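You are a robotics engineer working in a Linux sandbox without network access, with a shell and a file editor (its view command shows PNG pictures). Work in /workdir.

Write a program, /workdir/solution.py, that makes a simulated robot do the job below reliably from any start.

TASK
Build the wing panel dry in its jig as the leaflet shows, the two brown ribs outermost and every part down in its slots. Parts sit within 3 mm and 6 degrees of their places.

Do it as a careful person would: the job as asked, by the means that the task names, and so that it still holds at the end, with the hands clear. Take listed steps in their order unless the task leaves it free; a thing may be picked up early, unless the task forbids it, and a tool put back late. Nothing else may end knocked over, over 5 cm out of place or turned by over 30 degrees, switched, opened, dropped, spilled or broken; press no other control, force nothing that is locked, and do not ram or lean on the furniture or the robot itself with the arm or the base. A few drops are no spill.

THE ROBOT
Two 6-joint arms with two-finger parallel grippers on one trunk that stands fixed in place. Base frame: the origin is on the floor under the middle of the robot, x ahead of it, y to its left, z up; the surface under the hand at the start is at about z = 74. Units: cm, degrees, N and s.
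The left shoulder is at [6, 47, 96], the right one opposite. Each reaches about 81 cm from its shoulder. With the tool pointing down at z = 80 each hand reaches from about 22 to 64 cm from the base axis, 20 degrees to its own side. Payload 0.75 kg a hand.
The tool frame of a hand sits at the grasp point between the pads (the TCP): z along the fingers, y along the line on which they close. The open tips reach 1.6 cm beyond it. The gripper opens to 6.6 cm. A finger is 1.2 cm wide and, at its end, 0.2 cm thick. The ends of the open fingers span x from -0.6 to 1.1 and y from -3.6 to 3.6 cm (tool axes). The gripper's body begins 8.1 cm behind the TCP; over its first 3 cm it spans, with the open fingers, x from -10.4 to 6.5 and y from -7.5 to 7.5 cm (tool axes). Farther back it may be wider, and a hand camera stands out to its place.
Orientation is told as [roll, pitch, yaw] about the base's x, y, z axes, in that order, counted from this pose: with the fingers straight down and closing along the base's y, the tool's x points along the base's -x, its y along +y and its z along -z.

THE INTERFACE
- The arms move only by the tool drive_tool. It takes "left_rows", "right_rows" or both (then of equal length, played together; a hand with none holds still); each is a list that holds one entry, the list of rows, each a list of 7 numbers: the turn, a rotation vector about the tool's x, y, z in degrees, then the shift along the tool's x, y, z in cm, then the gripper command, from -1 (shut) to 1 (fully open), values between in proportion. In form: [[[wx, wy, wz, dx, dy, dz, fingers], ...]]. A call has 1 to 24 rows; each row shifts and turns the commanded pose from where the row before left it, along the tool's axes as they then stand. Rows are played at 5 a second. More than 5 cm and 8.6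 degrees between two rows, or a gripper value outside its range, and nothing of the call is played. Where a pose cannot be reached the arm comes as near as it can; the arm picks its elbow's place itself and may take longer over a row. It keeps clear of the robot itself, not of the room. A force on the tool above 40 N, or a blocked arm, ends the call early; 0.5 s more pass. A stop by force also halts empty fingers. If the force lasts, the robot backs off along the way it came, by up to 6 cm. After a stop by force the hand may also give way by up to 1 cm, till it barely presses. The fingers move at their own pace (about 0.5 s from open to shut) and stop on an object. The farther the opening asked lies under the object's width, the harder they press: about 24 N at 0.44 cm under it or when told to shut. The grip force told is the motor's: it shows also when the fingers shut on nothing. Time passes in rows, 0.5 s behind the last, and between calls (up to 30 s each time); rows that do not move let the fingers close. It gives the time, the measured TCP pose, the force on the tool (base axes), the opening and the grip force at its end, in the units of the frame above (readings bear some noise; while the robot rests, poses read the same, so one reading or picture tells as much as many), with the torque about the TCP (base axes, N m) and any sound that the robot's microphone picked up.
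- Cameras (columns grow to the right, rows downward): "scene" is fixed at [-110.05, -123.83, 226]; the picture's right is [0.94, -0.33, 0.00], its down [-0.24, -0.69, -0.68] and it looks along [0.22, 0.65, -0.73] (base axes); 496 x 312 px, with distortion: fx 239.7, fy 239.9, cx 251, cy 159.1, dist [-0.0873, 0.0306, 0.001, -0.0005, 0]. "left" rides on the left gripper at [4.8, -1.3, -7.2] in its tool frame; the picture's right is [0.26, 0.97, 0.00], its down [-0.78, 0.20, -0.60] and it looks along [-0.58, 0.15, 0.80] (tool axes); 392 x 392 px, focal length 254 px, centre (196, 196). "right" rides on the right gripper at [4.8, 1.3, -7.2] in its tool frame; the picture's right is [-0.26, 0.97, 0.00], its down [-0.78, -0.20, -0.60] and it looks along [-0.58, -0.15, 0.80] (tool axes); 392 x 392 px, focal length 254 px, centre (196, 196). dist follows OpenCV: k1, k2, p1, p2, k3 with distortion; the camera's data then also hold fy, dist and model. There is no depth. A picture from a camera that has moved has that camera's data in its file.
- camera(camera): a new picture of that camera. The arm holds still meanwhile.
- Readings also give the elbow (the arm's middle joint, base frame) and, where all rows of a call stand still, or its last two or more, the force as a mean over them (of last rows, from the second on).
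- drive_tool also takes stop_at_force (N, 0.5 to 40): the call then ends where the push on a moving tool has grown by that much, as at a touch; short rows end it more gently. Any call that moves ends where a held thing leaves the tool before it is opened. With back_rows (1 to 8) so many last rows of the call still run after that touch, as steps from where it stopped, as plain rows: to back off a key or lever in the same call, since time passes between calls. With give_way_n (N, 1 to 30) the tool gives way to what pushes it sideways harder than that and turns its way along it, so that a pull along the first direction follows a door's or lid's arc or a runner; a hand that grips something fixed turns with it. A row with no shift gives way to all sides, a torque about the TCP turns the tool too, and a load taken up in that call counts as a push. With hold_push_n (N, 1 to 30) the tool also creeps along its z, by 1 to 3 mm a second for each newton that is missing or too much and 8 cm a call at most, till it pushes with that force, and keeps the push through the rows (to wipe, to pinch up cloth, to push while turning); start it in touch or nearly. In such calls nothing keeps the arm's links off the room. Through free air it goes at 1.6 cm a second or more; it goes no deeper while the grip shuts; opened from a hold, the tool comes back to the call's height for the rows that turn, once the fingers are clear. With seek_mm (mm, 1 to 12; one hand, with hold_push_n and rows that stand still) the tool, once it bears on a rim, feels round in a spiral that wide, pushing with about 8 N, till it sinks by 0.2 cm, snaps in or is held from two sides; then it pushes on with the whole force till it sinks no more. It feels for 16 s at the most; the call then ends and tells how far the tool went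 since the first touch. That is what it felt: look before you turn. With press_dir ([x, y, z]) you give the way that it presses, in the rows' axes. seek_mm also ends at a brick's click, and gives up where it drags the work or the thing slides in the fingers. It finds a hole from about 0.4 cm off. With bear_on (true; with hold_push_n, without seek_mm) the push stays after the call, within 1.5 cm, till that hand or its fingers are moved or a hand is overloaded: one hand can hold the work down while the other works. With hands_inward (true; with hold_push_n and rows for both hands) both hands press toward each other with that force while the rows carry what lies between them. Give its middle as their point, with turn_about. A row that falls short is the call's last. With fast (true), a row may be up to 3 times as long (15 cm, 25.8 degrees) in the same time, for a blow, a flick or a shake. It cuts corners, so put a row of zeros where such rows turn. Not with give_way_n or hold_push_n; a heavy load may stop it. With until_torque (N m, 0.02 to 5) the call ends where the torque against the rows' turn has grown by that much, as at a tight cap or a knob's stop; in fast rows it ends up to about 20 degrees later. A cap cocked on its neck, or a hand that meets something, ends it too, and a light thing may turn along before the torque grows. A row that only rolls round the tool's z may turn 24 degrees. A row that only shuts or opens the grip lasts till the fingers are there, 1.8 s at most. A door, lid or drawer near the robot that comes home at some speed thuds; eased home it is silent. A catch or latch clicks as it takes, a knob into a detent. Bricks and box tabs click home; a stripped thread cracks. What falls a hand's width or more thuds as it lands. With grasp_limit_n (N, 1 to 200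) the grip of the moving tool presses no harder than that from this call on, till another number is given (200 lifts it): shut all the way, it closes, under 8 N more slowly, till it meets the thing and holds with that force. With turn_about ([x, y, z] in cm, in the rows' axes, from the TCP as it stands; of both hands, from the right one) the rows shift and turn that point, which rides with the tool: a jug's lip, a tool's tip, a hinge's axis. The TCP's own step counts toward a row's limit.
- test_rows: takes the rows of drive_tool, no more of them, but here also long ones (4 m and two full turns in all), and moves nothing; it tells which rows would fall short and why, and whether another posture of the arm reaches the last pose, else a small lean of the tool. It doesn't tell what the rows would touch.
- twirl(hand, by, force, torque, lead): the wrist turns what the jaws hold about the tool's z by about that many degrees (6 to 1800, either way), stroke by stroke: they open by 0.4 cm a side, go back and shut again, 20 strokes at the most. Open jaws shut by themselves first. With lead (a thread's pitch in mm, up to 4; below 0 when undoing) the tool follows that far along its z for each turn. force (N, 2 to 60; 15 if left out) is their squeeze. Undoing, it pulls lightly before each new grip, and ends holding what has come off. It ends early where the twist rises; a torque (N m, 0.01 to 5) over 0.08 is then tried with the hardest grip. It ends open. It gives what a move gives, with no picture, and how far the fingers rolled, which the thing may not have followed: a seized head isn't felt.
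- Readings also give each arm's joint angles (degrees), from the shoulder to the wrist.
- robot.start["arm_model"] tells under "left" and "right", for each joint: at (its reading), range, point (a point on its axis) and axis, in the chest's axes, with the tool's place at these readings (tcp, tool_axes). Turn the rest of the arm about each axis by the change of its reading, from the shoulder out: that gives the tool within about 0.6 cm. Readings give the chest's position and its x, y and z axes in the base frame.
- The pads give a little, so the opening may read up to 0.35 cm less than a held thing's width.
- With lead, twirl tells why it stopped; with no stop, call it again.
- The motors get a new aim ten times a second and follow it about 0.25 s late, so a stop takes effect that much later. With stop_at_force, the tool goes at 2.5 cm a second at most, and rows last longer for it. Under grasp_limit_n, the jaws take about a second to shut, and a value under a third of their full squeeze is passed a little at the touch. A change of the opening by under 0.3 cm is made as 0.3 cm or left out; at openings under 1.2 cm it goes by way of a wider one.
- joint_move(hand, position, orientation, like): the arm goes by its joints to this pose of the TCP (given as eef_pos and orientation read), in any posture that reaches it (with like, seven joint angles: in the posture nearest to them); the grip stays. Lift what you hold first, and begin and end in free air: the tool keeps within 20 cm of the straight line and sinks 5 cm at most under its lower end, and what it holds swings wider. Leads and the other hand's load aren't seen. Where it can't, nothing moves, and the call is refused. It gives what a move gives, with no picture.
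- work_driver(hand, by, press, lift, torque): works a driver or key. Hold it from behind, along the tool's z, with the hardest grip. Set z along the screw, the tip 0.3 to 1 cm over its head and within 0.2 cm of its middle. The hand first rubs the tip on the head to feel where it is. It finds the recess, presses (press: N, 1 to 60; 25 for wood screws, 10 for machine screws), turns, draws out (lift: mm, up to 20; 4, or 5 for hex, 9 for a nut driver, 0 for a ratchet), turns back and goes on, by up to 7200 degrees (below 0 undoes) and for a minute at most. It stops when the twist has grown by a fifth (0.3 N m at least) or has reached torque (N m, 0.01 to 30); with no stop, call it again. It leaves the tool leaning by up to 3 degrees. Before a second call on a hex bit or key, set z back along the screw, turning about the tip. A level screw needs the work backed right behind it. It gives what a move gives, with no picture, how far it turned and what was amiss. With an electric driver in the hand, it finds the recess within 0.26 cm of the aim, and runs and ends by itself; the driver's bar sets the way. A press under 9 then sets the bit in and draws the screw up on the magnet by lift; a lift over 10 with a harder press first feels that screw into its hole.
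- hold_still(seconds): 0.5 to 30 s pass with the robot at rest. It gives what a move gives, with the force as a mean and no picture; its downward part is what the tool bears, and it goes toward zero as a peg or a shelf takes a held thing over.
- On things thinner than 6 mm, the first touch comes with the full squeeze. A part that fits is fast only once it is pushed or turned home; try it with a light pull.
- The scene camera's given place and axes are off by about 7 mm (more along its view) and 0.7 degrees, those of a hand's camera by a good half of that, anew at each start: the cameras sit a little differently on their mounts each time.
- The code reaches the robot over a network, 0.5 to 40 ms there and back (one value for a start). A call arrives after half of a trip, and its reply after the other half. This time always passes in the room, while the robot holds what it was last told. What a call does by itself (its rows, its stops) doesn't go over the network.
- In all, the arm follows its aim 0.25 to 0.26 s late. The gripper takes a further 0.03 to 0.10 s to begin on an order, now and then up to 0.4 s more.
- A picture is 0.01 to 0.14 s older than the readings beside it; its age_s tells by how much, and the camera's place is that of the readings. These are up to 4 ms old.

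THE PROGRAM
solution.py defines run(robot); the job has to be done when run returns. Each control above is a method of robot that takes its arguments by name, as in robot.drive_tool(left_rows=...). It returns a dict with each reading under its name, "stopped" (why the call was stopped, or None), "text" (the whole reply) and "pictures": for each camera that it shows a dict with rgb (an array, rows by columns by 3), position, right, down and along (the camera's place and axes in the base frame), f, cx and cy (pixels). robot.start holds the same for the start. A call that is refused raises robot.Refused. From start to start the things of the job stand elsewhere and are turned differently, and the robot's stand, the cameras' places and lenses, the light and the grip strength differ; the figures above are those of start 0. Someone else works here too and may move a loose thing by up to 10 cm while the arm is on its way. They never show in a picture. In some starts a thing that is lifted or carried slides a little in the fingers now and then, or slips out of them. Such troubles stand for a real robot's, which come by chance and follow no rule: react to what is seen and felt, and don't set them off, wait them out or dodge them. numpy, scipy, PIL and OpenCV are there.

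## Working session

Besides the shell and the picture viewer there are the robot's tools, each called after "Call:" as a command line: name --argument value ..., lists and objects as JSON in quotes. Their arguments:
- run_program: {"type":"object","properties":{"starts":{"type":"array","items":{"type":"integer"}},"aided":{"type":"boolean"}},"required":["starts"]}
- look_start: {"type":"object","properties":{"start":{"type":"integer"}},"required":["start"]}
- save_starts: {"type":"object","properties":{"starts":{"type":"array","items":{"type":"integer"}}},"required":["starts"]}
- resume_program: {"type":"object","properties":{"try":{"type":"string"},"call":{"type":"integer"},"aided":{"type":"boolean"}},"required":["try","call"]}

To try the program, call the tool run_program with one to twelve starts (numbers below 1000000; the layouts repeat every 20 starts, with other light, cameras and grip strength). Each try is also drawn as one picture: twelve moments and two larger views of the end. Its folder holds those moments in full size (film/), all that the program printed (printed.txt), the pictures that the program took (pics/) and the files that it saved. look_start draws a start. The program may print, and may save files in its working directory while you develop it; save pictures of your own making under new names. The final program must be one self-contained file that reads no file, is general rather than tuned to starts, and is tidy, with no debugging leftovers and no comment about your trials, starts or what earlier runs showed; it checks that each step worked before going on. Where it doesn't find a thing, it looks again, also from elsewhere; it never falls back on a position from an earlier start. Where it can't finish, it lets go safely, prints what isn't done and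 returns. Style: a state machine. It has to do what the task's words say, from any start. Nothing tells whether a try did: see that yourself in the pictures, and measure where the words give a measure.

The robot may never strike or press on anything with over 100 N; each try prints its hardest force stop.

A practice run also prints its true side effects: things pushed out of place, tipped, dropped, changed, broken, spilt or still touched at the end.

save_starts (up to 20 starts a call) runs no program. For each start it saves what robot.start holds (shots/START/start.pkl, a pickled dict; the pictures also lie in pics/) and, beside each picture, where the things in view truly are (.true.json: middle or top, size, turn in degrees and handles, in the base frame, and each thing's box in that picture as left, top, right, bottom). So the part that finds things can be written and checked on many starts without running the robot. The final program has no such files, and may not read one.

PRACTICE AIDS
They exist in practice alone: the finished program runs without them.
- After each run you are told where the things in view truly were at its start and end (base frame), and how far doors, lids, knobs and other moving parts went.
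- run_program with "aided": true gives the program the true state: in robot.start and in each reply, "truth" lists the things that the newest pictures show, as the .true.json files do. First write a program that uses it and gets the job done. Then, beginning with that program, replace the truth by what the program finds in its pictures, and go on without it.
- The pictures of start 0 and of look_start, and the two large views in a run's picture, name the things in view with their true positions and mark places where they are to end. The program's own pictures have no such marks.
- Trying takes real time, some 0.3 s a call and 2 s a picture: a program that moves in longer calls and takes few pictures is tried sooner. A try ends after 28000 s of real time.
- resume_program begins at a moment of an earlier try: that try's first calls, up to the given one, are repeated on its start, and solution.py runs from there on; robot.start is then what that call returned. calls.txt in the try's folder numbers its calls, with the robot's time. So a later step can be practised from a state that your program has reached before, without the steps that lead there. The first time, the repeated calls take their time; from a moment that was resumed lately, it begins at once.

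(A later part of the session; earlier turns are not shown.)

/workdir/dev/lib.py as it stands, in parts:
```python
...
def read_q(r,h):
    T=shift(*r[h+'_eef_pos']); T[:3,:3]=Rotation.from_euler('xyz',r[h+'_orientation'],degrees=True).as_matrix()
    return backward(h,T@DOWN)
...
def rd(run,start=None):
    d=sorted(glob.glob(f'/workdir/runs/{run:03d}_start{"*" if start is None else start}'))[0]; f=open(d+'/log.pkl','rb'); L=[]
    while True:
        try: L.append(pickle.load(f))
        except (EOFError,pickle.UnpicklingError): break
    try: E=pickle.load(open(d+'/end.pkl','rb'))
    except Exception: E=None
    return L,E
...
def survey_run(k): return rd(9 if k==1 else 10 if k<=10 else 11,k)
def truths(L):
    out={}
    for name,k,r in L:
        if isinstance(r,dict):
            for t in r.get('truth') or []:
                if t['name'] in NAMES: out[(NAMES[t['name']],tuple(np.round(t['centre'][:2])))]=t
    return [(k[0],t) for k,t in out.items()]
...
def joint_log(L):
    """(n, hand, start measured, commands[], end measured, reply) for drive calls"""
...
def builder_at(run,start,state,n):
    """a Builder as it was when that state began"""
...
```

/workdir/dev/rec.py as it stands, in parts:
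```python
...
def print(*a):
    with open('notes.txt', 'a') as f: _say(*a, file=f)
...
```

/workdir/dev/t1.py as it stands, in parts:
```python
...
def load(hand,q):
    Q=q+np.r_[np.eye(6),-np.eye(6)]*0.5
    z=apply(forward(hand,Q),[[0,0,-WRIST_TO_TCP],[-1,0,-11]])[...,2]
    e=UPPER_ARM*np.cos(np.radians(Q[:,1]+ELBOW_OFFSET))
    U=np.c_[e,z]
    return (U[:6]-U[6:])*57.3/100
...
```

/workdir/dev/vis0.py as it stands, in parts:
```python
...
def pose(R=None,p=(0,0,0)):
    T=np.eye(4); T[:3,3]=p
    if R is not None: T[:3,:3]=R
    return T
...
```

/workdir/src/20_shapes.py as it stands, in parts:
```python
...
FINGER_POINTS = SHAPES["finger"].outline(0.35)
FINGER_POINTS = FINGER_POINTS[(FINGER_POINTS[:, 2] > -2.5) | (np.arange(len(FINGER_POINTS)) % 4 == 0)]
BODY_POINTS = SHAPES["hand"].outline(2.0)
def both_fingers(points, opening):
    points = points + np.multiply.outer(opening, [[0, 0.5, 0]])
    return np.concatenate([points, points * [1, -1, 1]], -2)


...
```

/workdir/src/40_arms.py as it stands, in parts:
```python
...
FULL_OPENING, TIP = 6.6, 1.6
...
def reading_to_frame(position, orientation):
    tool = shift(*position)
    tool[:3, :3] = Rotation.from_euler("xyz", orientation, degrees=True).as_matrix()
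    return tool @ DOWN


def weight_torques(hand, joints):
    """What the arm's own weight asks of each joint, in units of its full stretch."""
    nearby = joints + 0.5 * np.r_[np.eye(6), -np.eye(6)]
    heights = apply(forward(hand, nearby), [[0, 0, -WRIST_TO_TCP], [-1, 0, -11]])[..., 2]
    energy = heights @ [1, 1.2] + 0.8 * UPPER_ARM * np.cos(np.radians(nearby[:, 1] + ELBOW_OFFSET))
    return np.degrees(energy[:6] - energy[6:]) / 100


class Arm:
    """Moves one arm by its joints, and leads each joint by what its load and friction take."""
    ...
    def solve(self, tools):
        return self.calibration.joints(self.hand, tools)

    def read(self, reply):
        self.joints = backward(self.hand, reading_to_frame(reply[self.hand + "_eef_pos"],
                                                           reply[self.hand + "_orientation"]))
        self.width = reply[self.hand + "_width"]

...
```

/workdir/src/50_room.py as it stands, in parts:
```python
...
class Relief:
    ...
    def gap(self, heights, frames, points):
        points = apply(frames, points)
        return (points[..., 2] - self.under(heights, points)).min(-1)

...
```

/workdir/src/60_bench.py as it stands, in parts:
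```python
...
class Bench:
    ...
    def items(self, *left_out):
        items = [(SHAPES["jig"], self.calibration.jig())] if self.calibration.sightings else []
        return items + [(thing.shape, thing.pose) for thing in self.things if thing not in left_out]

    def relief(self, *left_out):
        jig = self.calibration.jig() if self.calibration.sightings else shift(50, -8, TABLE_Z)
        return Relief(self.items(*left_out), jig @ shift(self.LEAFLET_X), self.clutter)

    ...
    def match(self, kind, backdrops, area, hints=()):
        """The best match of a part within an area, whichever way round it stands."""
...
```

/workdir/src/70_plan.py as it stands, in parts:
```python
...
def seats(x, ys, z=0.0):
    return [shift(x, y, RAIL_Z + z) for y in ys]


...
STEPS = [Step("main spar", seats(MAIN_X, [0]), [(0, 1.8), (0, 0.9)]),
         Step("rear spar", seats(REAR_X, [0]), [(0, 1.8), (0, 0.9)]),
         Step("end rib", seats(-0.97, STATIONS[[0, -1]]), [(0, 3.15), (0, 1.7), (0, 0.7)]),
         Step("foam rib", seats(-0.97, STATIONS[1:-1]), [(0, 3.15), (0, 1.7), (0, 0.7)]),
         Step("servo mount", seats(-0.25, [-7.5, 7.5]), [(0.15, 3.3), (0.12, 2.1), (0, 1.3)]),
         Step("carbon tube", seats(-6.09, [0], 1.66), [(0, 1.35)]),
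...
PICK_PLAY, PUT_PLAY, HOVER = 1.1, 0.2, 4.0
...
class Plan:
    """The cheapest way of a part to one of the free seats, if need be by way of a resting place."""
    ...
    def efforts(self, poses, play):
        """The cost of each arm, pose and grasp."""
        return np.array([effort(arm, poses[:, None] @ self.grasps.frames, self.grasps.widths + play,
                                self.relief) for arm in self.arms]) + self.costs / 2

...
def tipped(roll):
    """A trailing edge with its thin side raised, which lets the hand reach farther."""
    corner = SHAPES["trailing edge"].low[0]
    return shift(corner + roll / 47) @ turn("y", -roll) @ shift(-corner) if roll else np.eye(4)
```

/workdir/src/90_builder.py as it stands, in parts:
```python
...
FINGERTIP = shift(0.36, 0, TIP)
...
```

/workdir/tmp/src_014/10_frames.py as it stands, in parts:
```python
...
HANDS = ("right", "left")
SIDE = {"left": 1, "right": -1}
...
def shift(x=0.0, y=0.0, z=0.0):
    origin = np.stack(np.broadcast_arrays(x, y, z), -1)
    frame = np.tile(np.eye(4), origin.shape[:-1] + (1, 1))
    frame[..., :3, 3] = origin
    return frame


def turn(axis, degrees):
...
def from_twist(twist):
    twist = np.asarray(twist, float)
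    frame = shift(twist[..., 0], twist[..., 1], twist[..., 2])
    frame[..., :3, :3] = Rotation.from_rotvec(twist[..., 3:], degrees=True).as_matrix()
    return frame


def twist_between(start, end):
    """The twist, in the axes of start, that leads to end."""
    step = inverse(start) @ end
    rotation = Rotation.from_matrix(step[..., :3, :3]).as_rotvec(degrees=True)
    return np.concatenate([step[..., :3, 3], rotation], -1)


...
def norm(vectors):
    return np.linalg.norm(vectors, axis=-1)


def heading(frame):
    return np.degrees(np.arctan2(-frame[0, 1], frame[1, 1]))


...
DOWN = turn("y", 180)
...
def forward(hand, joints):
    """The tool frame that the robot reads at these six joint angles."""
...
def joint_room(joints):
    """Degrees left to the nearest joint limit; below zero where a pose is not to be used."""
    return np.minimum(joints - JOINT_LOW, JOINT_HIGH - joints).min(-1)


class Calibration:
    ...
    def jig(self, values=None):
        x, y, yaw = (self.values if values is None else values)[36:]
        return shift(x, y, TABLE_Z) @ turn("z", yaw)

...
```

```bash
cd /workdir/dev; cat > t_x.py <<'EOF'
from lib import *
B=builder_at(15,0,'survey',722); s=B.snap
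L,E=rd(15,0); print([ (j['range']) for j in L[0][2]['arm_model']['right']['joints']] if 'joints' in L[0][2]['arm_model']['right'] else L[0][2]['arm_model']['right'])
B=builder_at(15,0,'give_up',770)
th=[t for t in B.bench.things if t.kind=='trailing edge']
B=builder_at(15,0,'inspect',711)
th=[t for t in B.bench.things if t.kind=='trailing edge'][0]
for t in B.bench.things:
    if t.kind=='leading edge': t.seat=STEPS[7].seats[0]; t.pose=B.calibration.jig()@t.seat
print(th.pose[:3,3],heading(th.pose),B.calibration.jig()[:3,3])
p=Plan(th,STEPS[8].seats,list(B.arms.values()),B.bench,0)
pk=p.efforts(th.pose[None],PICK_PLAY)[:,0]
print(np.isfinite(pk).sum(1), p.cost)
H=p.efforts(p.targets[:5],PUT_PLAY)
for a in range(2):
  for r in range(5):
    ks=np.flatnonzero(np.isfinite(H[a,r]))
    print(a,r,len(ks),[(k//324,tuple((p.grasps.frames[k]@FINGERTIP)[:3,3].round(1)[1:2]),round(np.degrees(np.arcsin(p.grasps.frames[k][1,2]))),k%2,round(H[a,r,k],1)) for k in ks[np.argsort(H[a,r,ks])[:5]]])
EOF
python3 t_x.py | sed 's/np.float64//g; s/np.int64//g'
```

```text
{'at': [56.04, 35.14, 0.0, 57.19, 0.09, 88.99, 55.59], 'range': [[-175.0, 175.0], [-104.0, 70.0], [0.0, 0.0], [2.0, 178.0], [-175.0, 175.0], [-105.0, 126.0], [-175.0, 175.0]], 'point': [[6.0, -47.0, -4.81], [6.0, -47.0, 0.0], [6.0, -47.0, 0.0], [18.36, -28.64, 21.11], [29.53, -12.06, 20.3], [35.11, -3.78, 19.89], [34.96, -3.97, 9.42]], 'axis': [[0.0, 0.0, 1.0], [-0.8294, 0.5586, 0.0], [0.0, 0.0, 0.0], [-0.8294, 0.5586, 0.0], [0.5581, 0.8288, -0.0405], [-0.8294, 0.5586, 0.0016], [-0.0142, -0.0182, -0.9997]], 'slides': [False, False, False, False, False, False, False], 'tcp': [34.83, -4.14, -0.08], 'tool_axes': [[-0.9999, -0.0068, 0.0135], [-0.0071, 0.9998, -0.0181], [-0.0134, -0.0182, -0.9997]]}
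[ 63.67 -47.13  73.94] 95.07028088050333 [56.65  0.73 74.  ]
[0 0] inf
0 0 0 []
0 1 0 []
0 2 0 []
0 3 0 []
0 4 0 []
1 0 0 []
1 1 0 []
1 2 0 []
1 3 0 []
1 4 2 [((0), ((6.3),), -24, (1), (2.2)), ((0), ((7.5),), -12, (1), (3.4))]
```

```bash
cd /workdir/dev; cat > t_x.py <<'EOF'
from lib import *
B=builder_at(15,0,'inspect',711)
th=[t for t in B.bench.things if t.kind=='trailing edge'][0]
for t in B.bench.things:
    if t.kind=='leading edge': t.seat=STEPS[7].seats[0]; t.pose=B.calibration.jig()@t.seat
rel=B.bench.relief(th)
print(B.calibration.values[:18],B.calibration.values[18:36])
for h,arm in B.arms.items():
  sg=SIDE[h]
  for roll in (7,14,21,28):
    for along in (12.5,7.5):
      row=[]
      for lean in (0,12,24,33,42):
        best=None
        for aside in (-1.2,-0.6,0,0.6):
          for flip in (0,180):
            g=turn('z',90)@shift(sg*(along+aside),0,0.4*np.sin(np.radians(lean)))@turn('y',sg*lean)@turn('z',flip)@DOWN@shift(-0.36,0,-TIP)
            tool=B.calibration.jig()@STEPS[8].seats[0]@tipped(roll)@g
            q=arm.solve(tool); room=joint_room(q); room2=joint_room(arm.solve(shift(z=4)@tool))
            f=rel.gap(rel.exact,tool,both_fingers(FINGER_POINTS,4.0)); bd=rel.gap(rel.wide,tool,BODY_POINTS)-0.5
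            v=(min(f,bd),f,bd,room,room2,aside,flip)
            if best is None or v>best: best=v
        row.append(f'[f{best[1]:.1f} b{best[2]:.1f} r{best[3]:.0f},{best[4]:.0f}]')
      print(h,roll,along,*row)
EOF
python3 t_x.py | sed 's/np.float64//g; s/np.int64//g'
```

```text
[ 0.02  0.01  0.36 -0.16  0.17  0.02 -0.02  0.04 -0.31  2.22 -1.13  1.96  0.45 -0.   -0.16 -0.09  0.02  0.01] [-0.34  0.11  0.57 -0.12  0.02  0.07  0.1  -0.11 -0.07 -2.59 -0.81  0.76 -0.46  0.   -0.16 -0.12  0.09  0.05]
right 7 12.5 [f-0.7 b4.1 r-13,-13] [f-0.7 b3.6 r-13,-13] [f-0.8 b2.8 r-13,-13] [f-0.8 b1.9 r-13,-13] [f-0.7 b0.3 r-13,-13]
right 7 7.5 [f1.0 b4.1 r-13,-13] [f1.0 b3.7 r-13,-13] [f0.9 b2.8 r-13,-13] [f0.4 b1.5 r-13,-13] [f0.1 b0.4 r-13,-13]
right 14 12.5 [f-0.3 b4.1 r-13,-13] [f-0.1 b3.8 r-13,-13] [f-0.4 b3.9 r-2,1] [f-0.5 b3.5 r-0,4] [f-0.6 b2.9 r-1,4]
right 14 7.5 [f1.0 b4.0 r-13,-13] [f1.0 b3.7 r-13,-13] [f0.9 b2.6 r-13,-13] [f0.2 b1.4 r-13,-13] [f-0.3 b0.2 r-13,-13]
right 21 12.5 [f-0.3 b3.1 r-13,-13] [f-0.1 b2.8 r1,4] [f-0.5 b2.9 r6,10] [f-0.5 b2.4 r5,9] [f-0.6 b2.8 r5,10]
right 21 7.5 [f0.8 b3.0 r-13,-13] [f0.6 b2.7 r-13,-13] [f0.4 b2.2 r-13,-13] [f-0.1 b1.2 r-6,-2] [f-0.6 b0.1 r-3,1]
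right 28 12.5 [f-0.4 b2.0 r-2,1] [f-0.2 b1.8 r8,11] [f-0.4 b2.0 r9,13] [f-0.5 b1.4 r9,13] [f-0.8 b2.4 r9,13]
right 28 7.5 [f0.3 b2.0 r-13,-13] [f0.2 b1.6 r-13,-13] [f-0.0 b1.1 r-1,3] [f-0.4 b0.9 r2,6] [f-0.8 b-0.8 r3,7]
left 7 12.5 [f-0.2 b4.2 r-12,-12] [f-0.3 b3.9 r-12,-12] [f-0.4 b2.7 r-12,-12] [f-0.4 b1.6 r-11,-12] [f-0.5 b0.6 r-5,-1]
left 7 7.5 [f1.0 b4.1 r-12,-12] [f1.0 b3.8 r-12,-12] [f0.9 b2.5 r-12,-12] [f0.2 b1.7 r-12,-12] [f-0.1 b0.3 r-13,-12]
left 14 12.5 [f-0.3 b3.9 r-12,-12] [f-0.3 b3.6 r-12,-12] [f-0.4 b3.5 r1,4] [f-0.5 b3.3 r3,6] [f-0.6 b2.9 r2,7]
left 14 7.5 [f1.0 b3.9 r-12,-12] [f1.0 b3.4 r-12,-12] [f0.9 b2.5 r-12,-12] [f-0.1 b1.5 r-12,-12] [f-0.6 b0.2 r-7,-3]
left 21 12.5 [f-0.3 b3.0 r-12,-12] [f-0.1 b2.7 r6,9] [f-0.3 b2.1 r7,11] [f-0.4 b2.6 r8,12] [f-0.8 b2.8 r7,12]
left 21 7.5 [f0.8 b2.9 r-12,-12] [f0.7 b2.4 r-12,-12] [f0.4 b1.9 r-3,-0] [f-0.4 b1.3 r1,5] [f-0.9 b0.1 r1,5]
left 28 12.5 [f-0.4 b1.8 r4,7] [f-0.3 b1.5 r8,12] [f-0.4 b1.1 r11,15] [f-0.5 b1.5 r12,16] [f-1.0 b1.1 r9,14]
left 28 7.5 [f0.4 b1.8 r-12,-12] [f0.2 b1.4 r-1,2] [f-0.0 b0.9 r5,8] [f-0.7 b1.0 r6,10] [f-1.1 b-0.9 r6,10]
```

```bash
cd /workdir; cat > dev/t_x.py <<'EOF'
import re,glob
for k in range(8):
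    L=open(f'/workdir/runs/015_start{k}/notes.txt').read().split('\n'); cur=''
    out=[]
    for l in L:
        m=re.match(r'\[(\d+)\] approach (.*) cost (\S+) lean (\d+)',l)
        if m: cur=m.group(1)+' '+m.group(2)+' l'+m.group(4)
        if 'in hand' in l:
            v=[float(x) for x in l.split('[')[1].split(']')[0].split()]
            if max(abs(v[0]),abs(v[2]))>0.25 or max(map(abs,v[3:]))>2.0: out.append(f'   {cur} {v} {l.split("]")[1]}')
        if 'TROUBLE' in l and 'trailing edge is not where' not in l and 'no free' not in l: out.append('   '+cur+l[:110])
    print(k); print('\n'.join(out))
EOF
python3 dev/t_x.py; grep -n "approach trailing" -A32 runs/015_start3/notes.txt | tail -45 | cut -c1-150; cd dev; python3 -c "
from lib import *
for k in range(20):
    L,E=survey_run(k); T=[t for kk,t in truths(L) if kk=='trailing edge']; print(k,E['values'][36:].round(0),[(np.round(t['centre']).tolist(),round(t['yaw'])) for t in T])"
```

```text
0
   126 end rib left l12 [0.07, -0.0, 0.08, -0.03, -4.5, -0.0]  width 0.51
   215 end rib right l12 [0.27, -0.01, -0.06, -0.02, 0.17, -0.09]  width 0.51
1
   137 end rib left l42   TROUBLE 1 the end rib did not go into its slots
   191 end rib right l0   TROUBLE 2 the end rib is not where it was
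   239 end rib left l42 [-0.16, -0.02, -0.09, -0.02, 2.83, -0.13]  width 0.48
   479 foam rib right l0 [0.08, 0.03, -0.37, 0.22, -5.22, 0.41]  width 0.48
   638 servo mount right l12   TROUBLE 1 the servo mount is not where it was
   687 servo mount right l12   TROUBLE 2 the servo mount is not down in its slots
   727 servo mount right l12 [-0.01, 0.09, -0.87, -1.0, 27.7, 0.07]  width 1.12
   727 servo mount right l12 [-0.21, -0.07, 0.5, 0.58, 1.95, -0.02]  width 1.12
   864 servo mount right l12 [0.01, 0.02, 0.12, 0.05, 4.03, -0.14]  width 1.12
   981 leading edge right l0 [2.48, 0.01, 0.29, -0.03, -0.31, -0.22]  width 1.62
   1017 leading edge right l0   TROUBLE 1 stopped in row 17 (right hand): the held thing left the tool; the commanded pose is now the measu
   1017 leading edge right l0   TROUBLE 2 the leading edge is not where it was
   1083 trailing edge right l12   TROUBLE 1 a pose was out of reach
2
   274 foam rib left l12 [0.07, 0.0, -0.08, 0.07, -4.61, 0.0]  width 0.49
   365 foam rib right l12 [0.14, 0.01, 0.12, 0.11, 4.95, -0.03]  width 0.49
   811 leading edge right l12 [-0.16, 0.03, 0.35, 0.01, 0.27, 0.05]  width 1.62
   887 trailing edge right l0   TROUBLE 1 the fingers missed the trailing edge
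   909 trailing edge right l0   TROUBLE 3 the fingers missed the trailing edge
   937 trailing edge right l0   TROUBLE 5 the fingers missed the trailing edge
   961 trailing edge right l0   TROUBLE 7 the fingers missed the trailing edge
3
   536 servo mount left l12 [0.06, -0.02, -0.18, -0.26, 3.17, -0.03]  width 1.12
   628 servo mount right l24 [-0.05, 0.02, -0.16, -0.08, -3.04, 0.01]  width 1.12
   788 trailing edge right l12   TROUBLE 1 stopped in row 6 (right hand): the held thing left the tool; the commanded pose is now the measur
   812 trailing edge right l24 [-0.18, 0.0, 0.11, -2.13, 0.23, 0.26]  width 3.64
4
   106 rear spar right l12 [-0.08, -0.02, 0.36, -0.19, 0.42, -0.26]  width 0.39
   134 end rib left l12   TROUBLE 1 the end rib is not where it was
   638 carbon tube right l12 [-0.26, 0.02, -0.01, 0.08, -0.63, -0.03]  width 0.87
   700 leading edge right l0 [-0.3, -0.01, 0.43, -0.09, -1.19, 0.1]  width 1.62
   700 leading edge right l0 [0.13, 0.02, -0.36, 0.22, 1.37, 0.14]  width 1.62
   729 leading edge right l0 [0.04, 0.01, 0.27, 0.25, -0.97, -0.33]  width 1.62
5
   261 foam rib left l24   TROUBLE 1 the foam rib is not where it was
6
   195 end rib right l0   TROUBLE 1 the end rib is not where it was
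   206 end rib right l12   TROUBLE 2 the end rib is not where it was
   265 foam rib right l0 [-0.1, 0.04, -0.28, -0.16, 0.43, -0.08]  width 0.49
   265 foam rib right l0 [-0.08, 0.01, 0.19, 0.04, -5.49, -0.04]  width 0.49
   359 foam rib right l0 [-0.1, 0.02, -0.28, 0.05, 0.32, -0.08]  width 0.49
   706 carbon tube right l0 [-0.17, -0.02, 0.29, -0.1, -2.07, -0.29]  width 0.91
7
   312 foam rib left l12 [0.0, 0.0, -0.04, -0.38, -4.4, -0.15]  width 0.51
569-     794 z 74.59 miss [-0.05  0.03  0.08] [ 0.21  0.01 -0.06]
570-     797 z 78.96 miss [-0.03 -0.03  0.02] [ 0.    0.24 -0.14]
571-   width 3.62 grasp [-0.01 -0.   -0.09  0.   -0.13  0.  ]
572-[797] carry
573-  STOPPED 798 stopped in row 6 (right hand): the held thing left the tool; the commanded pose is now the measured one
574-   INTERRUPTED stopped in row 6 (right hand): the held thing left the tool; the commanded pose is now the measured one
575-   TROUBLE 1 stopped in row 6 (right hand): the held thing left the tool; the commanded pose is now the measured one
576-[798] recover
577-   TROUBLE 2 the trailing edge is not where it was
578-[801] survey
579-   missing {}
580-[808] examine
581:[812] approach trailing edge right cost 4.8 lean 24 at [-0.   -6.3   0.16]
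582-   fit 0.89 194 [ 0.01 -0.03 -0.04 -0.02  0.01  0.02]
583-[814] pick
584-     817 z 77.54 miss [-0.1   0.02 -0.03] [ 0.   -0.16 -0.19]
585-     818 z 74.67 miss [-0.06 -0.01  0.03] [ 0.14  0.05 -0.27]
586-     821 z 78.98 miss [ 0.02 -0.11 -0.03] [-0.15 -0.16 -0.5 ]
587-   width 3.64 grasp [-0.07 -0.   -0.04 -0.    0.11 -0.  ]
588-[821] carry
589-[822] aim
590-   fit 0.7 387 [-0.13  0.12  0.15 -0.23  1.84  1.1 ]
591-   fit 0.69 387 [-0.13  0.13  0.15 -0.31  1.83  1.1 ]
592-   in hand [-0.18  0.    0.11 -2.13  0.23  0.26] width 3.64
593-[826] carry
594-[829] aim
595-   fit 0.37 389 [ 0.07 -0.02  0.2   0.8  -1.03 -0.37]
596-   fit 0.4 397 [ 0.07 -0.01  0.24  0.89 -1.02 -0.33]
597-   in hand [-0.05 -0.04  0.12  1.06 -0.9   0.09] width 3.64
598-[833] carry
599-[836] aim
600-   fit 0.77 419 [-0.08  0.02 -0.31 -1.23  0.46  0.33]
601-   fit 0.75 418 [-0.08  0.03 -0.33 -1.34  0.42  0.29]
602-   in hand [ 0.05  0.04 -0.16 -0.54  1.23  0.15] width 3.64
603-[840] insert
604-     841 z 78.46 miss [ 0.06 -0.04 -0.06] [-0.18  0.01 -0.25]
605-     842 z 78.34 miss [ 0.06 -0.04  0.06] [-0.18  0.01 -0.36]
606-     843 z 78.36 miss [ 0.06 -0.05  0.03] [-0.18  0.01 -0.36]
607-     844 z 77.96 miss [-0.03  0.08 -0.06] [0.23 0.11 0.18]
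608-     845 z 77.81 miss [-0.11 -0.03 -0.01] [0.12 0.29 0.07]
609-     846 z 77.86 miss [0.15 0.05 0.17] [ 0.34 -0.16 -0.04]
610-     847 z 77.81 miss [0.06 0.05 0.1 ] [-0.16 -0.27  0.12]
611-     848 z 77.36 miss [ 0.03 -0.    0.02] [ 0.14 -0.08  0.09]
612-     849 z 76.11 miss [-0.06  0.02  0.3 ] [0.04 0.01 0.23]
613-[849] release
0 [57.  1. -0.] [([64.0, -46.0, 75.0], 6)]
1 [ 51. -18.   1.] [([43.0, -58.0, 76.0], 6)]
2 [51. -4. -1.] [([56.0, -49.0, 75.0], -1)]
3 [ 56. -13.   0.] [([56.0, -58.0, 76.0], -156)]
4 [51. -4. -0.] [([52.0, -45.0, 76.0], -179)]
5 [51. -3.  0.] [([52.0, -48.0, 76.0], -153)]
6 [ 51. -18.   0.] [([64.0, -63.0, 75.0], -173)]
7 [51. -4. -0.] [([47.0, -44.0, 76.0], 0)]
8 [56. -8.  0.] [([59.0, -56.0, 75.0], -141)]
9 [52. -3.  0.] [([44.0, -44.0, 76.0], -20)]
10 [51.  1. -0.] [([49.0, -40.0, 75.0], 169)]
11 [ 52. -13.   0.] [([53.0, -57.0, 75.0], 0)]
12 [56. -3.  0.] [([53.0, -48.0, 75.0], 178)]
13 [ 52. -18.   0.] [([44.0, -56.0, 76.0], -14)]
14 [52. -8.  0.] [([66.0, -50.0, 75.0], -18)]
15 [52. -4. -0.] [([51.0, -51.0, 76.0], -146)]
16 [51. -3.  0.] [([58.0, -53.0, 75.0], 178)]
17 [56. -9. -0.] [([53.0, -49.0, 76.0], 5)]
18 [51. -3.  0.] [([57.0, -45.0, 75.0], 169)]
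19 [56. -9. -0.] [([52.0, -54.0, 76.0], 25)]
```

```bash
cd /workdir; grep -n "approach trailing" -A9 runs/015_start2/notes.txt | cut -c1-150 | grep -v -e TROUBLE -e "^--" | head -60; cd dev; python3 -c "
from lib import *
L,E=rd(15,2)
for n in range(890,897):
    nm,k,r=L[n]; print(n,nm,r['right_width'],r.get('right_finger_force'),r['right_wrist_force'],np.round(r['right_eef_pos'],2))
"; for k in 0 1 3 4 5 6 7; do grep "approach trailing" -A7 ../runs/015_start$k/notes.txt | grep -e approach -e "z 7[34]" -e width | cut -c1-110; done
```

```text
681:[887] approach trailing edge right cost 7.3 lean 0 at [-0.  -7.5  0. ]
682-   fit 0.85 150 [-0.01 -0.05 -0.05 -0.06  0.05  0.04]
683-[889] pick
684-     892 z 75.93 miss [-0.04 -0.02 -0.42] [-0.07  0.47  0.07]
685-     893 z 73.87 miss [ 0.01 -0.01  0.17] [-0.06  0.57  0.1 ]
686-   INTERRUPTED the fingers missed the trailing edge
688-[895] recover
690-[898] survey
693:[909] approach trailing edge right cost 8.3 lean 0 at [-0.  -7.5  0. ]
694-   fit 0.78 150 [-0.07 -0.06 -0.03 -0.08  0.01 -0.01]
695-[912] pick
696-     915 z 75.88 miss [ 0.2  -0.02 -0.06] [ 0.13  0.19 -0.04]
697-     916 z 75.73 miss [ 0.23 -0.08  0.11] [-0.07  0.2  -0.05]
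698-     917 z 75.73 miss [0.31 0.   0.11] [-0.08  0.    0.06]
699-     918 z 75.73 miss [ 0.49 -0.04  0.09] [-0.19 -0.5   0.07]
700-     919 z 75.73 miss [0.38 0.07 0.03] [ 0.01 -0.51 -0.01]
701-     920 z 75.73 miss [0.13 0.05 0.06] [ 0.13 -0.01 -0.02]
702-     921 z 73.83 miss [ 0.3  -0.03  0.22] [-0.17 -0.3   0.03]
710:[937] approach trailing edge right cost 8.1 lean 0 at [-0.  -7.5  0. ]
711-   fit 0.89 150 [-0.03 -0.05 -0.05 -0.06  0.05  0.02]
712-[940] pick
713-     943 z 75.90 miss [ 0.12  0.15 -0.37] [ 0.01  0.04 -0.09]
714-     944 z 75.75 miss [ 0.09  0.1  -0.12] [-0.18 -0.06  0.01]
715-     945 z 73.85 miss [ 0.14 -0.11  0.18] [-0.06 -0.25  0.07]
716-   INTERRUPTED the fingers missed the trailing edge
718-[947] recover
723:[961] approach trailing edge right cost 7.7 lean 0 at [-0.  -7.5  0. ]
724-   fit 0.85 147 [-0.09 -0.02 -0.05 -0.03  0.04  0.01]
725-[964] pick
726-     967 z 75.83 miss [0.23 0.13 0.09] [-0.04 -0.06  0.12]
727-     968 z 75.68 miss [0.33 0.07 0.18] [-0.11 -0.36  0.23]
728-     969 z 75.68 miss [ 0.27  0.04 -0.08] [ 0.09 -0.35  0.05]
729-     970 z 75.68 miss [ 0.15 -0.01 -0.1 ] [-0.01 -0.26  0.05]
730-     971 z 75.68 miss [ 0.03 -0.    0.27] [-0.06  0.24  0.02]
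731-     972 z 73.82 miss [ 0.37 -0.04  0.23] [-0.22 -0.17  0.07]
732-   INTERRUPTED the fingers missed the trailing edge
739:[990] approach trailing edge right cost 9.7 lean 24 at [0.   3.7  0.16]
740-   fit 0.83 224 [-0.05 -0.01 -0.02  0.02  0.03  0.12]
741-[993] pick
742-     996 z 75.81 miss [ 0.31 -0.14  0.25] [-0.37 -0.48  0.19]
743-     997 z 75.84 miss [ 0.16 -0.09  0.28] [-0.24 -0.16  0.01]
744-     998 z 75.91 miss [ 0.16 -0.08  0.21] [-0.24 -0.16  0.01]
745-     999 z 75.91 miss [0.31 0.07 0.14] [ 0.1  -0.5  -0.09]
746-     1000 z 75.84 miss [ 0.32 -0.05  0.23] [-0.17 -0.55  0.12]
747-     1001 z 75.89 miss [ 0.29 -0.01  0.17] [ 0.02 -0.52  0.04]
748-     1002 z 73.95 miss [0.27 0.   0.32] [-0.06 -0.53  0.03]
769:[1021] approach trailing edge right cost 5.4 lean 12 at [-0.   -7.5   0.08]
770-   fit 0.92 177 [-0.04 -0.12 -0.03 -0.18  0.03  0.07]
771-[1023] pick
772-     1026 z 77.14 miss [0.33 0.05 0.08] [ 0.15 -0.46 -0.08]
773-     1027 z 76.99 miss [ 0.25 -0.03  0.24] [-0.06 -0.27 -0.05]
774-     1028 z 76.99 miss [ 0.25 -0.    0.25] [ 0.04 -0.26 -0.06]
775-     1029 z 76.99 miss [0.25 0.04 0.29] [ 0.14 -0.26 -0.08]
776-     1030 z 76.99 miss [0.33 0.02 0.26] [ 0.05 -0.46 -0.06]
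777-     1031 z 76.99 miss [ 0.33 -0.05  0.28] [-0.05 -0.47 -0.04]
778-     1032 z 75.40 miss [0.3  0.08 0.16] [ 0.06 -0.36 -0.01]
890 drive_tool 6.61 0.0 [-11.9, 1.8, 0.3] [ 64.68 -49.43  80.49]
891 drive_tool 4.9 0.2 [-0.3, 0.4, -0.4] [ 64.76 -49.51  80.22]
892 drive_tool 4.9 0.0 [-10.6, 0.4, 1.1] [ 63.88 -49.52  77.07]
893 drive_tool 4.9 0.2 [-10.6, 0.8, 6.1] [ 63.93 -49.5   75.61]
894 drive_tool 4.9 0.0 [-9.0, 1.0, 1.2] [ 64.32 -49.53  76.32]
895 drive_tool 0.0 24.9 [-2.5, -0.8, 6.2] [ 64.61 -49.99  76.88]
896 drive_tool 0.0 25.0 [-9.3, 0.2, 0.5] [ 64.94 -50.01  77.56]
[1083] approach trailing edge right cost 0.6 lean 12 at [-0.   -2.5   0.08]
   width 3.64 grasp [ 0.13 -0.   -0.01  0.   -0.19 -0.  ]
[788] approach trailing edge right cost 4.4 lean 12 at [-0.   -7.5   0.08]
     794 z 74.59 miss [-0.05  0.03  0.08] [ 0.21  0.01 -0.06]
   width 3.62 grasp [-0.01 -0.   -0.09  0.   -0.13  0.  ]
[812] approach trailing edge right cost 4.8 lean 24 at [-0.   -6.3   0.16]
     818 z 74.67 miss [-0.06 -0.01  0.03] [ 0.14  0.05 -0.27]
   width 3.64 grasp [-0.07 -0.   -0.04 -0.    0.11 -0.  ]
[765] approach trailing edge right cost 3.7 lean 14 at [ 0.07 -6.3  -0.27]
     772 z 74.67 miss [ 0.04  0.04 -0.09] [ 0.15 -0.21  0.05]
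   width 3.6 grasp [-0.01  0.    0.1  -0.    0.07 -0.  ]
[721] approach trailing edge right cost 4.8 lean 12 at [-0.   -7.5   0.08]
     727 z 74.74 miss [-0.09  0.01 -0.  ] [ 0.01  0.14 -0.05]
   width 3.65 grasp [-0.12 -0.    0.01  0.   -0.34  0.  ]
[846] approach trailing edge right cost 1.2 lean 12 at [-0.   -2.5   0.08]
     854 z 73.89 miss [ 0.02 -0.08  0.27] [-0.11 -0.17 -0.07]
   width 3.65 grasp [ 0.14 -0.   -0.09 -0.    0.36  0.  ]
[680] approach trailing edge right cost 3.3 lean 14 at [ 0.07 -6.3  -0.27]
```

```bash
cd /workdir/dev; python3 -c "
from lib import *
L,E=rd(15,2)
for n,h,q0,Q,q1,r in joint_log(L):
    if 888<=n<=897 or 915<=n<=923 or 1026<=n<=1035: print(n,len(Q)-1,'cmd',Q[-1],'meas',q1,'diff',Q[-1]-q1, np.round(r['right_joint angles'],1)[[1,3]] if 'right_joint angles' in r else '', round(r['clock'],1))
S=pickle.load(open('/workdir/runs/015_start2/snaps.pkl','rb'))
for s in S:
    if s['state']=='pick' and s['n']>880: print(s['n'],s['arms']['right'][0])
q=read_q(L[893][2],'right'); w=weight_torques('right',q); print(w, Arm.SOFTNESS*w, Arm.FRICTION+Arm.LOAD_FRICTION*abs(w))
print(L[894][2]['text'])
"
```

```text
888 18 cmd [-2.54 55.44 48.25  1.26 72.29  0.47] meas [-2.78 57.48 46.65  1.23 73.76  0.17] diff [ 0.24 -2.04  1.59  0.03 -1.47  0.29] [57.7 46.4] 1541.7
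890 1 cmd [-2.8  55.59 46.59  1.27 73.19  0.21] meas [-2.77 57.61 45.03  1.22 74.75  0.21] diff [-0.03 -2.02  1.55  0.05 -1.56  0.  ] [57.7 44.9] 1542.6
891 2 cmd [-2.8  55.59 46.59  1.27 73.19  0.21] meas [-2.81 57.64 45.52  1.12 73.83  0.18] diff [ 0.01 -2.05  1.06  0.15 -0.65  0.03] [57.8 45.2] 1543.7
892 6 cmd [-3.31 57.43 49.66  1.55 69.6  -0.34] meas [-2.9  59.22 48.58  1.26 70.7  -0.02] diff [-0.41 -1.78  1.08  0.29 -1.1  -0.32] [59.4 48.3] 1545.4
893 6 cmd [-2.92 59.34 49.8   1.57 67.44  0.02] meas [-2.88 60.9  48.13  1.27 69.57 -0.02] diff [-0.04 -1.56  1.67  0.3  -2.13  0.04] [61.1 47.9] 1547.2
894 1 cmd [-2.9  58.97 48.08  1.32 68.99  0.01] meas [-2.89 60.84 46.81  1.26 70.44 -0.01] diff [-0.01 -1.87  1.27  0.06 -1.45  0.03] [61.  46.6] 1547.9
895 2 cmd [-2.9  58.97 48.08  1.32 68.99  0.01] meas [-3.15 60.42 46.56  0.73 70.31 -0.  ] diff [ 0.25 -1.45  1.52  0.59 -1.33  0.02] [60.6 46.3] 1549.2
896 1 cmd [-3.18 58.49 46.5   0.78 69.73  0.04] meas [-3.19 60.41 45.26  0.83 71.24 -0.06] diff [ 0.02 -1.91  1.24 -0.06 -1.51  0.1 ] [60.5 45.2] 1550.0
897 2 cmd [-3.18 58.49 46.5   0.78 69.73  0.04] meas [-3.15 60.39 45.57  0.51 70.54  0.08] diff [-0.02 -1.89  0.93  0.26 -0.82 -0.04] [60.5 45.4] 1551.1
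915 6 cmd [-1.84 57.36 49.55  1.68 69.68  0.57] meas [-1.63 59.39 47.59  1.57 71.22 -0.04] diff [-0.21 -2.03  1.97  0.11 -1.54  0.61] [59.5 47.4] 1588.4
916 1 cmd [-1.2  55.86 49.59  1.23 69.43  0.08] meas [-1.61 59.47 47.39  1.36 71.34  0.05] diff [ 0.41 -3.6   2.2  -0.13 -1.91  0.03] [59.6 47.3] 1589.2
917 1 cmd [-1.2  55.81 49.59  1.37 69.37  0.17] meas [-1.53 59.5  47.33  1.36 71.16  0.03] diff [ 0.33 -3.69  2.26  0.01 -1.79  0.14] [59.6 47.2] 1590.0
918 1 cmd [-1.83 55.81 49.59  1.37 69.37  0.14] meas [-1.53 59.47 47.41  1.25 70.61  0.05] diff [-0.3  -3.66  2.18  0.12 -1.24  0.09] [59.6 47.3] 1590.7
919 1 cmd [-1.84 55.81 49.59  1.64 69.37  0.16] meas [-1.5  59.19 48.11  1.46 70.19  0.1 ] diff [-0.34 -3.37  1.48  0.18 -0.82  0.06] [59.2 48. ] 1591.4
920 1 cmd [-1.86 55.81 49.59  1.47 69.63  0.21] meas [-1.56 58.99 48.44  1.57 70.57  0.01] diff [-0.29 -3.18  1.15 -0.1  -0.94  0.19] [59.2 48.1] 1592.2
921 7 cmd [-1.53 59.44 49.68  1.25 67.44  0.11] meas [-1.52 60.83 48.23  1.26 68.62  0.11] diff [-0.01 -1.39  1.45 -0.01 -1.18 -0.  ] [61. 48.] 1594.1
922 1 cmd [-1.49 58.85 48.19  1.27 68.07  0.22] meas [-1.56 60.78 47.02  1.36 69.49  0.06] diff [ 0.07 -1.93  1.17 -0.09 -1.41  0.15] [60.9 46.9] 1594.8
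923 2 cmd [-1.49 58.85 48.19  1.27 68.07  0.22] meas [-2.01 60.2  46.9   1.04 69.29  0.02] diff [ 0.52 -1.35  1.29  0.23 -1.22  0.2 ] [60.4 46.7] 1596.0
1026 5 cmd [ 6.64 51.46 60.    2.43 77.28  3.32] meas [ 6.2  52.77 58.86  2.54 77.95  2.93] diff [ 0.43 -1.31  1.14 -0.11 -0.67  0.4 ] [52.9 58.7] 1768.0
1027 1 cmd [ 6.24 50.09 60.06  2.4  77.12  2.98] meas [ 6.21 52.74 58.92  2.35 78.13  2.97] diff [ 0.03 -2.65  1.14  0.05 -1.01  0.01] [52.9 58.7] 1768.7
1028 1 cmd [ 6.24 50.08 60.06  2.7  77.05  3.03] meas [ 6.19 52.73 58.92  2.45 78.13  2.94] diff [ 0.05 -2.65  1.14  0.25 -1.08  0.09] [52.8 58.8] 1769.4
1029 1 cmd [ 6.64 50.07 60.06  2.57 77.05  2.99] meas [ 6.2  52.7  58.9   2.55 78.18  2.93] diff [ 0.44 -2.63  1.16  0.02 -1.13  0.07] [52.8 58.7] 1770.2
1030 1 cmd [ 6.64 50.88 60.06  2.41 77.05  2.98] meas [ 6.21 52.74 58.85  2.44 77.99  2.95] diff [ 0.43 -1.86  1.21 -0.03 -0.94  0.02] [52.8 58.7] 1770.9
1031 1 cmd [ 6.25 50.08 60.06  2.56 77.05  3.  ] meas [ 6.18 52.71 58.87  2.33 78.01  2.95] diff [ 0.06 -2.63  1.19  0.22 -0.96  0.05] [52.8 58.7] 1771.6
1032 7 cmd [ 6.65 53.19 60.24  2.69 75.31  3.  ] meas [ 6.28 54.42 59.01  2.48 76.25  2.94] diff [ 0.37 -1.23  1.23  0.22 -0.94  0.06] [54.6 58.8] 1773.6
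1033 1 cmd [ 5.91 52.61 60.25  2.58 75.15  2.99] meas [ 6.2  54.49 59.49  2.49 75.7   2.94] diff [-0.3  -1.88  0.76  0.09 -0.55  0.05] [54.6 59.4] 1774.3
1034 1 cmd [ 6.64 51.81 60.25  2.59 75.71  2.99] meas [ 6.21 54.45 59.61  2.42 76.23  2.98] diff [ 0.42 -2.64  0.64  0.17 -0.52  0.01] [54.5 59.5] 1775.0
1035 1 cmd [ 6.25 52.65 59.56  2.52 75.8   3.02] meas [ 6.19 54.34 59.66  2.29 76.3   2.89] diff [ 0.06 -1.68 -0.1   0.22 -0.5   0.13] [54.5 59.4] 1775.8
889 [[-0.1  -0.5   0.49  0.03 -0.55 -0.05]
 [ 0.06 -0.43  0.58  0.03 -0.52  0.13]]
912 [[ 0.03 -0.56  0.58 -0.07 -0.45 -0.01]
 [ 0.07 -0.6   0.58  0.09 -0.55  0.24]]
940 [[ 0.01 -0.56  0.6   0.04 -0.58  0.16]
 [ 0.13 -0.59  0.56 -0.04 -0.32  0.2 ]]
964 [[-0.1  -0.56  0.6   0.14 -0.39 -0.07]
 [-0.03 -0.6   0.58  0.12 -0.35 -0.03]]
993 [[-0.15 -0.52  0.6   0.05 -0.48 -0.1 ]
 [-0.03 -0.6   0.57 -0.09 -0.6   0.08]]
1023 [[-0.04 -0.43  0.53  0.13 -0.54  0.01]
 [ 0.11 -0.51  0.56  0.11 -0.36  0.11]]
[ 0.   -1.51 -0.64  0.   -0.01 -0.  ] [ 0.   -1.42 -0.59  0.01 -0.03 -0.  ] [0.3  0.85 0.38 0.15 0.12 0.3 ]
clock: 1547.9
left_eef_pos: [33.09, 56.8, 101.66]
left_orientation: [1.9, 2.6, -2.3]
left_wrist_force: [-0.4, -0.8, 1.3]
left_torque: [-0.02, 0.0, 0.05]
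left_width: 6.61
left_finger_force: 0.0
left_joint angles: [-18.1, -11.5, 0.0, 111.1, -2.7, 82.3, -20.0]
left_elbow: [5.91, 47.0, 126.59]
right_eef_pos: [64.32, -49.53, 76.32]
right_orientation: [1.2, -1.9, -3.3]
right_wrist_force: [-9.0, 1.0, 1.2]
right_torque: [-0.02, 0.0, 0.01]
right_width: 4.9
right_finger_force: 0.0
right_joint angles: [-2.9, 61.0, 0.0, 46.6, 1.3, 70.5, -0.1]
right_elbow: [35.09, -48.49, 105.3]
right joints allow a turn about the tool's z of: [170.0, -170.0]
chest position: [0.0, -0.01, 96.01]
chest axes: [[1.0, 0.0, 0.0], [0.0, 1.0, 0.0], [0.0, 0.0, 1.0]]
```

```bash
cd /workdir/dev; cat > t_x.py <<'EOF'
from lib import *
for k in (2,0,5,7):
  S=pickle.load(open(f'/workdir/runs/015_start{k}/snaps.pkl','rb'))
  print('start',k)
  for h in HANDS:
    print(h,' '.join(f"{s['n']}:{s['arms'][h][0].mean(0)[[1,2,4]].round(1).tolist()}".replace(' ','') for s in S if s['state'] in('pick',) and s['hand']==h))
L,E=rd(15,2)
import collections
c=collections.Counter()
for nm,k,r in L[1:]:
    if isinstance(r,str): continue
    for l in r['text'].split('\n'):
        key=l.split(':')[0]
        if not key.startswith(('left_','right_','clock','chest')): c[''.join(ch for ch in l[:120] if not ch.isdigit())[:100]]+=1
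for a,b in c.most_common(25): print(b,a)
EOF
python3 t_x.py
```

```text
start 2
right 71:[-0.0,0.0,-0.1] 128:[-0.1,0.1,-0.1] 233:[-0.2,0.2,-0.2] 370:[-0.3,0.3,-0.1] 475:[-0.4,0.4,-0.2] 539:[-0.4,0.5,-0.3] 638:[-0.4,0.4,-0.1] 683:[-0.5,0.5,-0.2] 720:[-0.6,0.6,-0.4] 813:[-0.5,0.5,-0.4] 846:[-0.4,0.5,-0.4] 889:[-0.5,0.5,-0.5] 912:[-0.6,0.6,-0.5] 940:[-0.6,0.6,-0.5] 964:[-0.6,0.6,-0.4] 993:[-0.6,0.6,-0.5] 1023:[-0.5,0.5,-0.4]
left 171:[0.1,-0.1,0.1] 206:[-0.0,-0.0,0.0] 278:[0.0,0.0,0.1] 309:[-0.1,0.1,-0.0] 338:[-0.1,0.1,-0.1] 449:[-0.1,0.1,-0.0] 512:[-0.0,0.1,-0.1] 577:[0.0,0.0,0.0] 611:[-0.1,0.1,-0.1]
start 0
right 220:[0.1,-0.1,0.0] 357:[0.2,-0.4,0.1] 422:[0.2,-0.4,0.2] 588:[0.2,-0.3,0.1] 622:[0.1,-0.3,0.2] 654:[0.0,-0.1,0.1] 690:[-0.1,0.2,-0.1]
left 69:[0.0,-0.1,0.0] 100:[-0.0,-0.0,0.0] 130:[0.1,-0.3,0.3] 193:[0.1,-0.3,0.3] 258:[0.1,-0.3,0.2] 291:[0.2,-0.3,0.3] 328:[0.1,-0.4,0.3] 392:[0.1,-0.4,0.3] 463:[0.1,-0.3,0.3] 487:[-0.0,-0.4,0.4] 527:[-0.1,-0.1,0.1] 563:[0.0,-0.3,0.3]
start 5
right 68:[-0.0,0.0,-0.0] 102:[-0.1,0.1,-0.0] 200:[-0.1,0.1,0.0] 377:[-0.0,0.1,-0.1] 429:[0.0,-0.0,0.0] 487:[-0.0,-0.0,-0.0] 575:[-0.1,0.1,-0.1] 616:[-0.1,0.0,0.0] 651:[-0.1,0.1,-0.2] 689:[-0.1,0.1,-0.3] 723:[-0.1,0.2,-0.3]
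left 140:[-0.0,0.0,-0.0] 174:[-0.0,-0.0,0.0] 233:[-0.1,0.1,0.0] 264:[-0.2,0.2,-0.1] 321:[-0.2,0.2,-0.1] 352:[-0.3,0.4,-0.0] 406:[-0.2,0.2,0.1] 459:[-0.2,0.2,0.1] 521:[-0.2,0.2,0.1] 550:[-0.3,0.3,-0.0]
start 7
right 74:[0.0,0.0,-0.0] 108:[0.0,0.1,-0.2] 211:[-0.1,0.2,-0.2] 345:[0.0,0.1,-0.1] 408:[-0.0,0.0,-0.0] 468:[-0.0,-0.0,-0.1] 532:[-0.0,-0.1,-0.0] 571:[0.0,0.0,-0.1] 603:[-0.1,0.2,-0.2] 641:[-0.1,0.3,-0.4] 683:[0.0,0.1,-0.2]
left 145:[0.0,0.1,-0.1] 181:[0.0,0.1,-0.1] 252:[0.0,-0.1,0.1] 285:[0.2,-0.3,0.3] 317:[0.2,-0.3,0.4] 377:[0.1,-0.3,0.3] 439:[0.0,-0.3,0.4] 501:[0.1,-0.4,0.3]
617 right joints allow a turn about the tool's z of: [., -.]
282 left joints allow a turn about the tool's z of: [., -.]
171 taken
1 left joints allow a turn about the tool's z of: [., .]
```

```bash
cd /workdir/dev; sed -n '890,892p' ../runs/015_start2/calls.txt | cut -c1-400; cat > t_x.py <<'EOF'
from lib import *
L,E=rd(15,2)
def resid(mode):
    cmd={}; out=[]
    for n,(name,k,r) in enumerate(L):
        if isinstance(r,str) or name in('camera','start'): continue
        if name=='joint_move': cmd[k['hand']]=reading_to_frame(k['position'],k['orientation'])
        if name=='drive_tool' and 'right_rows' in k:
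            h='right'; T=cmd[h]
            for row in k[h+'_rows'][0]:
                row=np.array(row)
                if isinstance(mode,int): row=row.round(mode)
                if isinstance(mode,tuple): row=np.r_[row[:3].round(mode[0]),row[3:].round(mode[1])]
                if mode=='dead': row[3:6]*=norm(row[3:6])>0.01; row[:3]*=norm(row[:3])>0.01
                T=T@from_twist(np.r_[row[3:6],row[:3]])
            cmd[h]=T; q=read_q(r,h); M=forward(h,q+Arm.SOFTNESS*weight_torques(h,q))
            out.append(np.r_[M[:3,3]-T[:3,3],T[:3,:3]@twist_between(T,M)[3:]])
    out=np.array(out); return np.array([np.median(x,0) for x in np.array_split(out,8)])
for mode in (None,2,3,1,'dead'):
    print(mode); print(resid(mode).T)
EOF
python3 t_x.py
```

```text
890 1542.6 s drive_tool
891 1543.7 s drive_tool
892 1545.4 s drive_tool
None
[[ 0.05  0.25  0.18  0.29  0.32  0.26  0.3   0.24]
 [-0.01  0.01  0.08 -0.03  0.08  0.06 -0.02 -0.07]
 [ 0.25  0.13  0.35 -0.13  0.05  0.13  0.3  -0.03]
 [ 0.04  0.03  0.16 -0.06  0.04 -0.09 -0.07 -0.14]
 [-0.04 -0.    0.04  0.2  -0.1   0.02  0.1   0.25]
 [ 0.15  0.11  0.18  0.18  0.18  0.26  0.1   0.11]]
2
[[-0.02  0.1  -0.01  0.02  0.11  0.04  0.03  0.05]
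 [-0.01 -0.04  0.11  0.03  0.06  0.04 -0.   -0.01]
 [ 0.26  0.12  0.4  -0.02  0.19  0.14  0.37  0.04]
 [ 0.08 -0.01  0.14 -0.04  0.16  0.08  0.06 -0.01]
 [-0.07 -0.15 -0.16 -0.02 -0.3  -0.26 -0.19 -0.04]
 [ 0.07 -0.01 -0.05 -0.01 -0.02  0.07 -0.08 -0.02]]
3
[[ 0.04  0.25  0.19  0.29  0.32  0.26  0.3   0.25]
 [-0.01  0.02  0.08 -0.03  0.08  0.06 -0.02 -0.07]
 [ 0.25  0.13  0.36 -0.12  0.05  0.14  0.3  -0.02]
 [ 0.04  0.03  0.15 -0.05  0.05 -0.09 -0.08 -0.15]
 [-0.04 -0.    0.05  0.2  -0.11  0.02  0.11  0.25]
 [ 0.14  0.08  0.16  0.16  0.16  0.24  0.08  0.09]]
1
[[-0.21 -0.74 -2.29 -3.43 -3.33 -1.8  -0.92 -1.7 ]
 [ 0.19 -0.41 -0.27 -0.85 -0.69 -2.38 -2.11 -2.92]
 [ 0.86  1.69  2.61  2.85  2.63  1.86  2.27  2.02]
 [ 0.75  1.25  2.15  1.29  0.93  0.93  1.09  0.97]
 [-1.16 -0.87 -1.05 -1.36 -1.86 -1.11 -1.   -1.4 ]
 [-0.11 -0.05  1.77  3.62  4.96  4.39  3.97  3.49]]
dead
[[ 0.05  0.26  0.18  0.3   0.33  0.3   0.36  0.28]
 [-0.01  0.01  0.08 -0.03  0.08  0.07  0.01 -0.05]
 [ 0.25  0.13  0.35 -0.13  0.03  0.12  0.26 -0.06]
 [ 0.04  0.04  0.16 -0.05  0.06 -0.07 -0.06 -0.12]
 [-0.04 -0.    0.05  0.2  -0.1   0.02  0.12  0.26]
 [ 0.15  0.12  0.2   0.23  0.26  0.34  0.21  0.24]]
```

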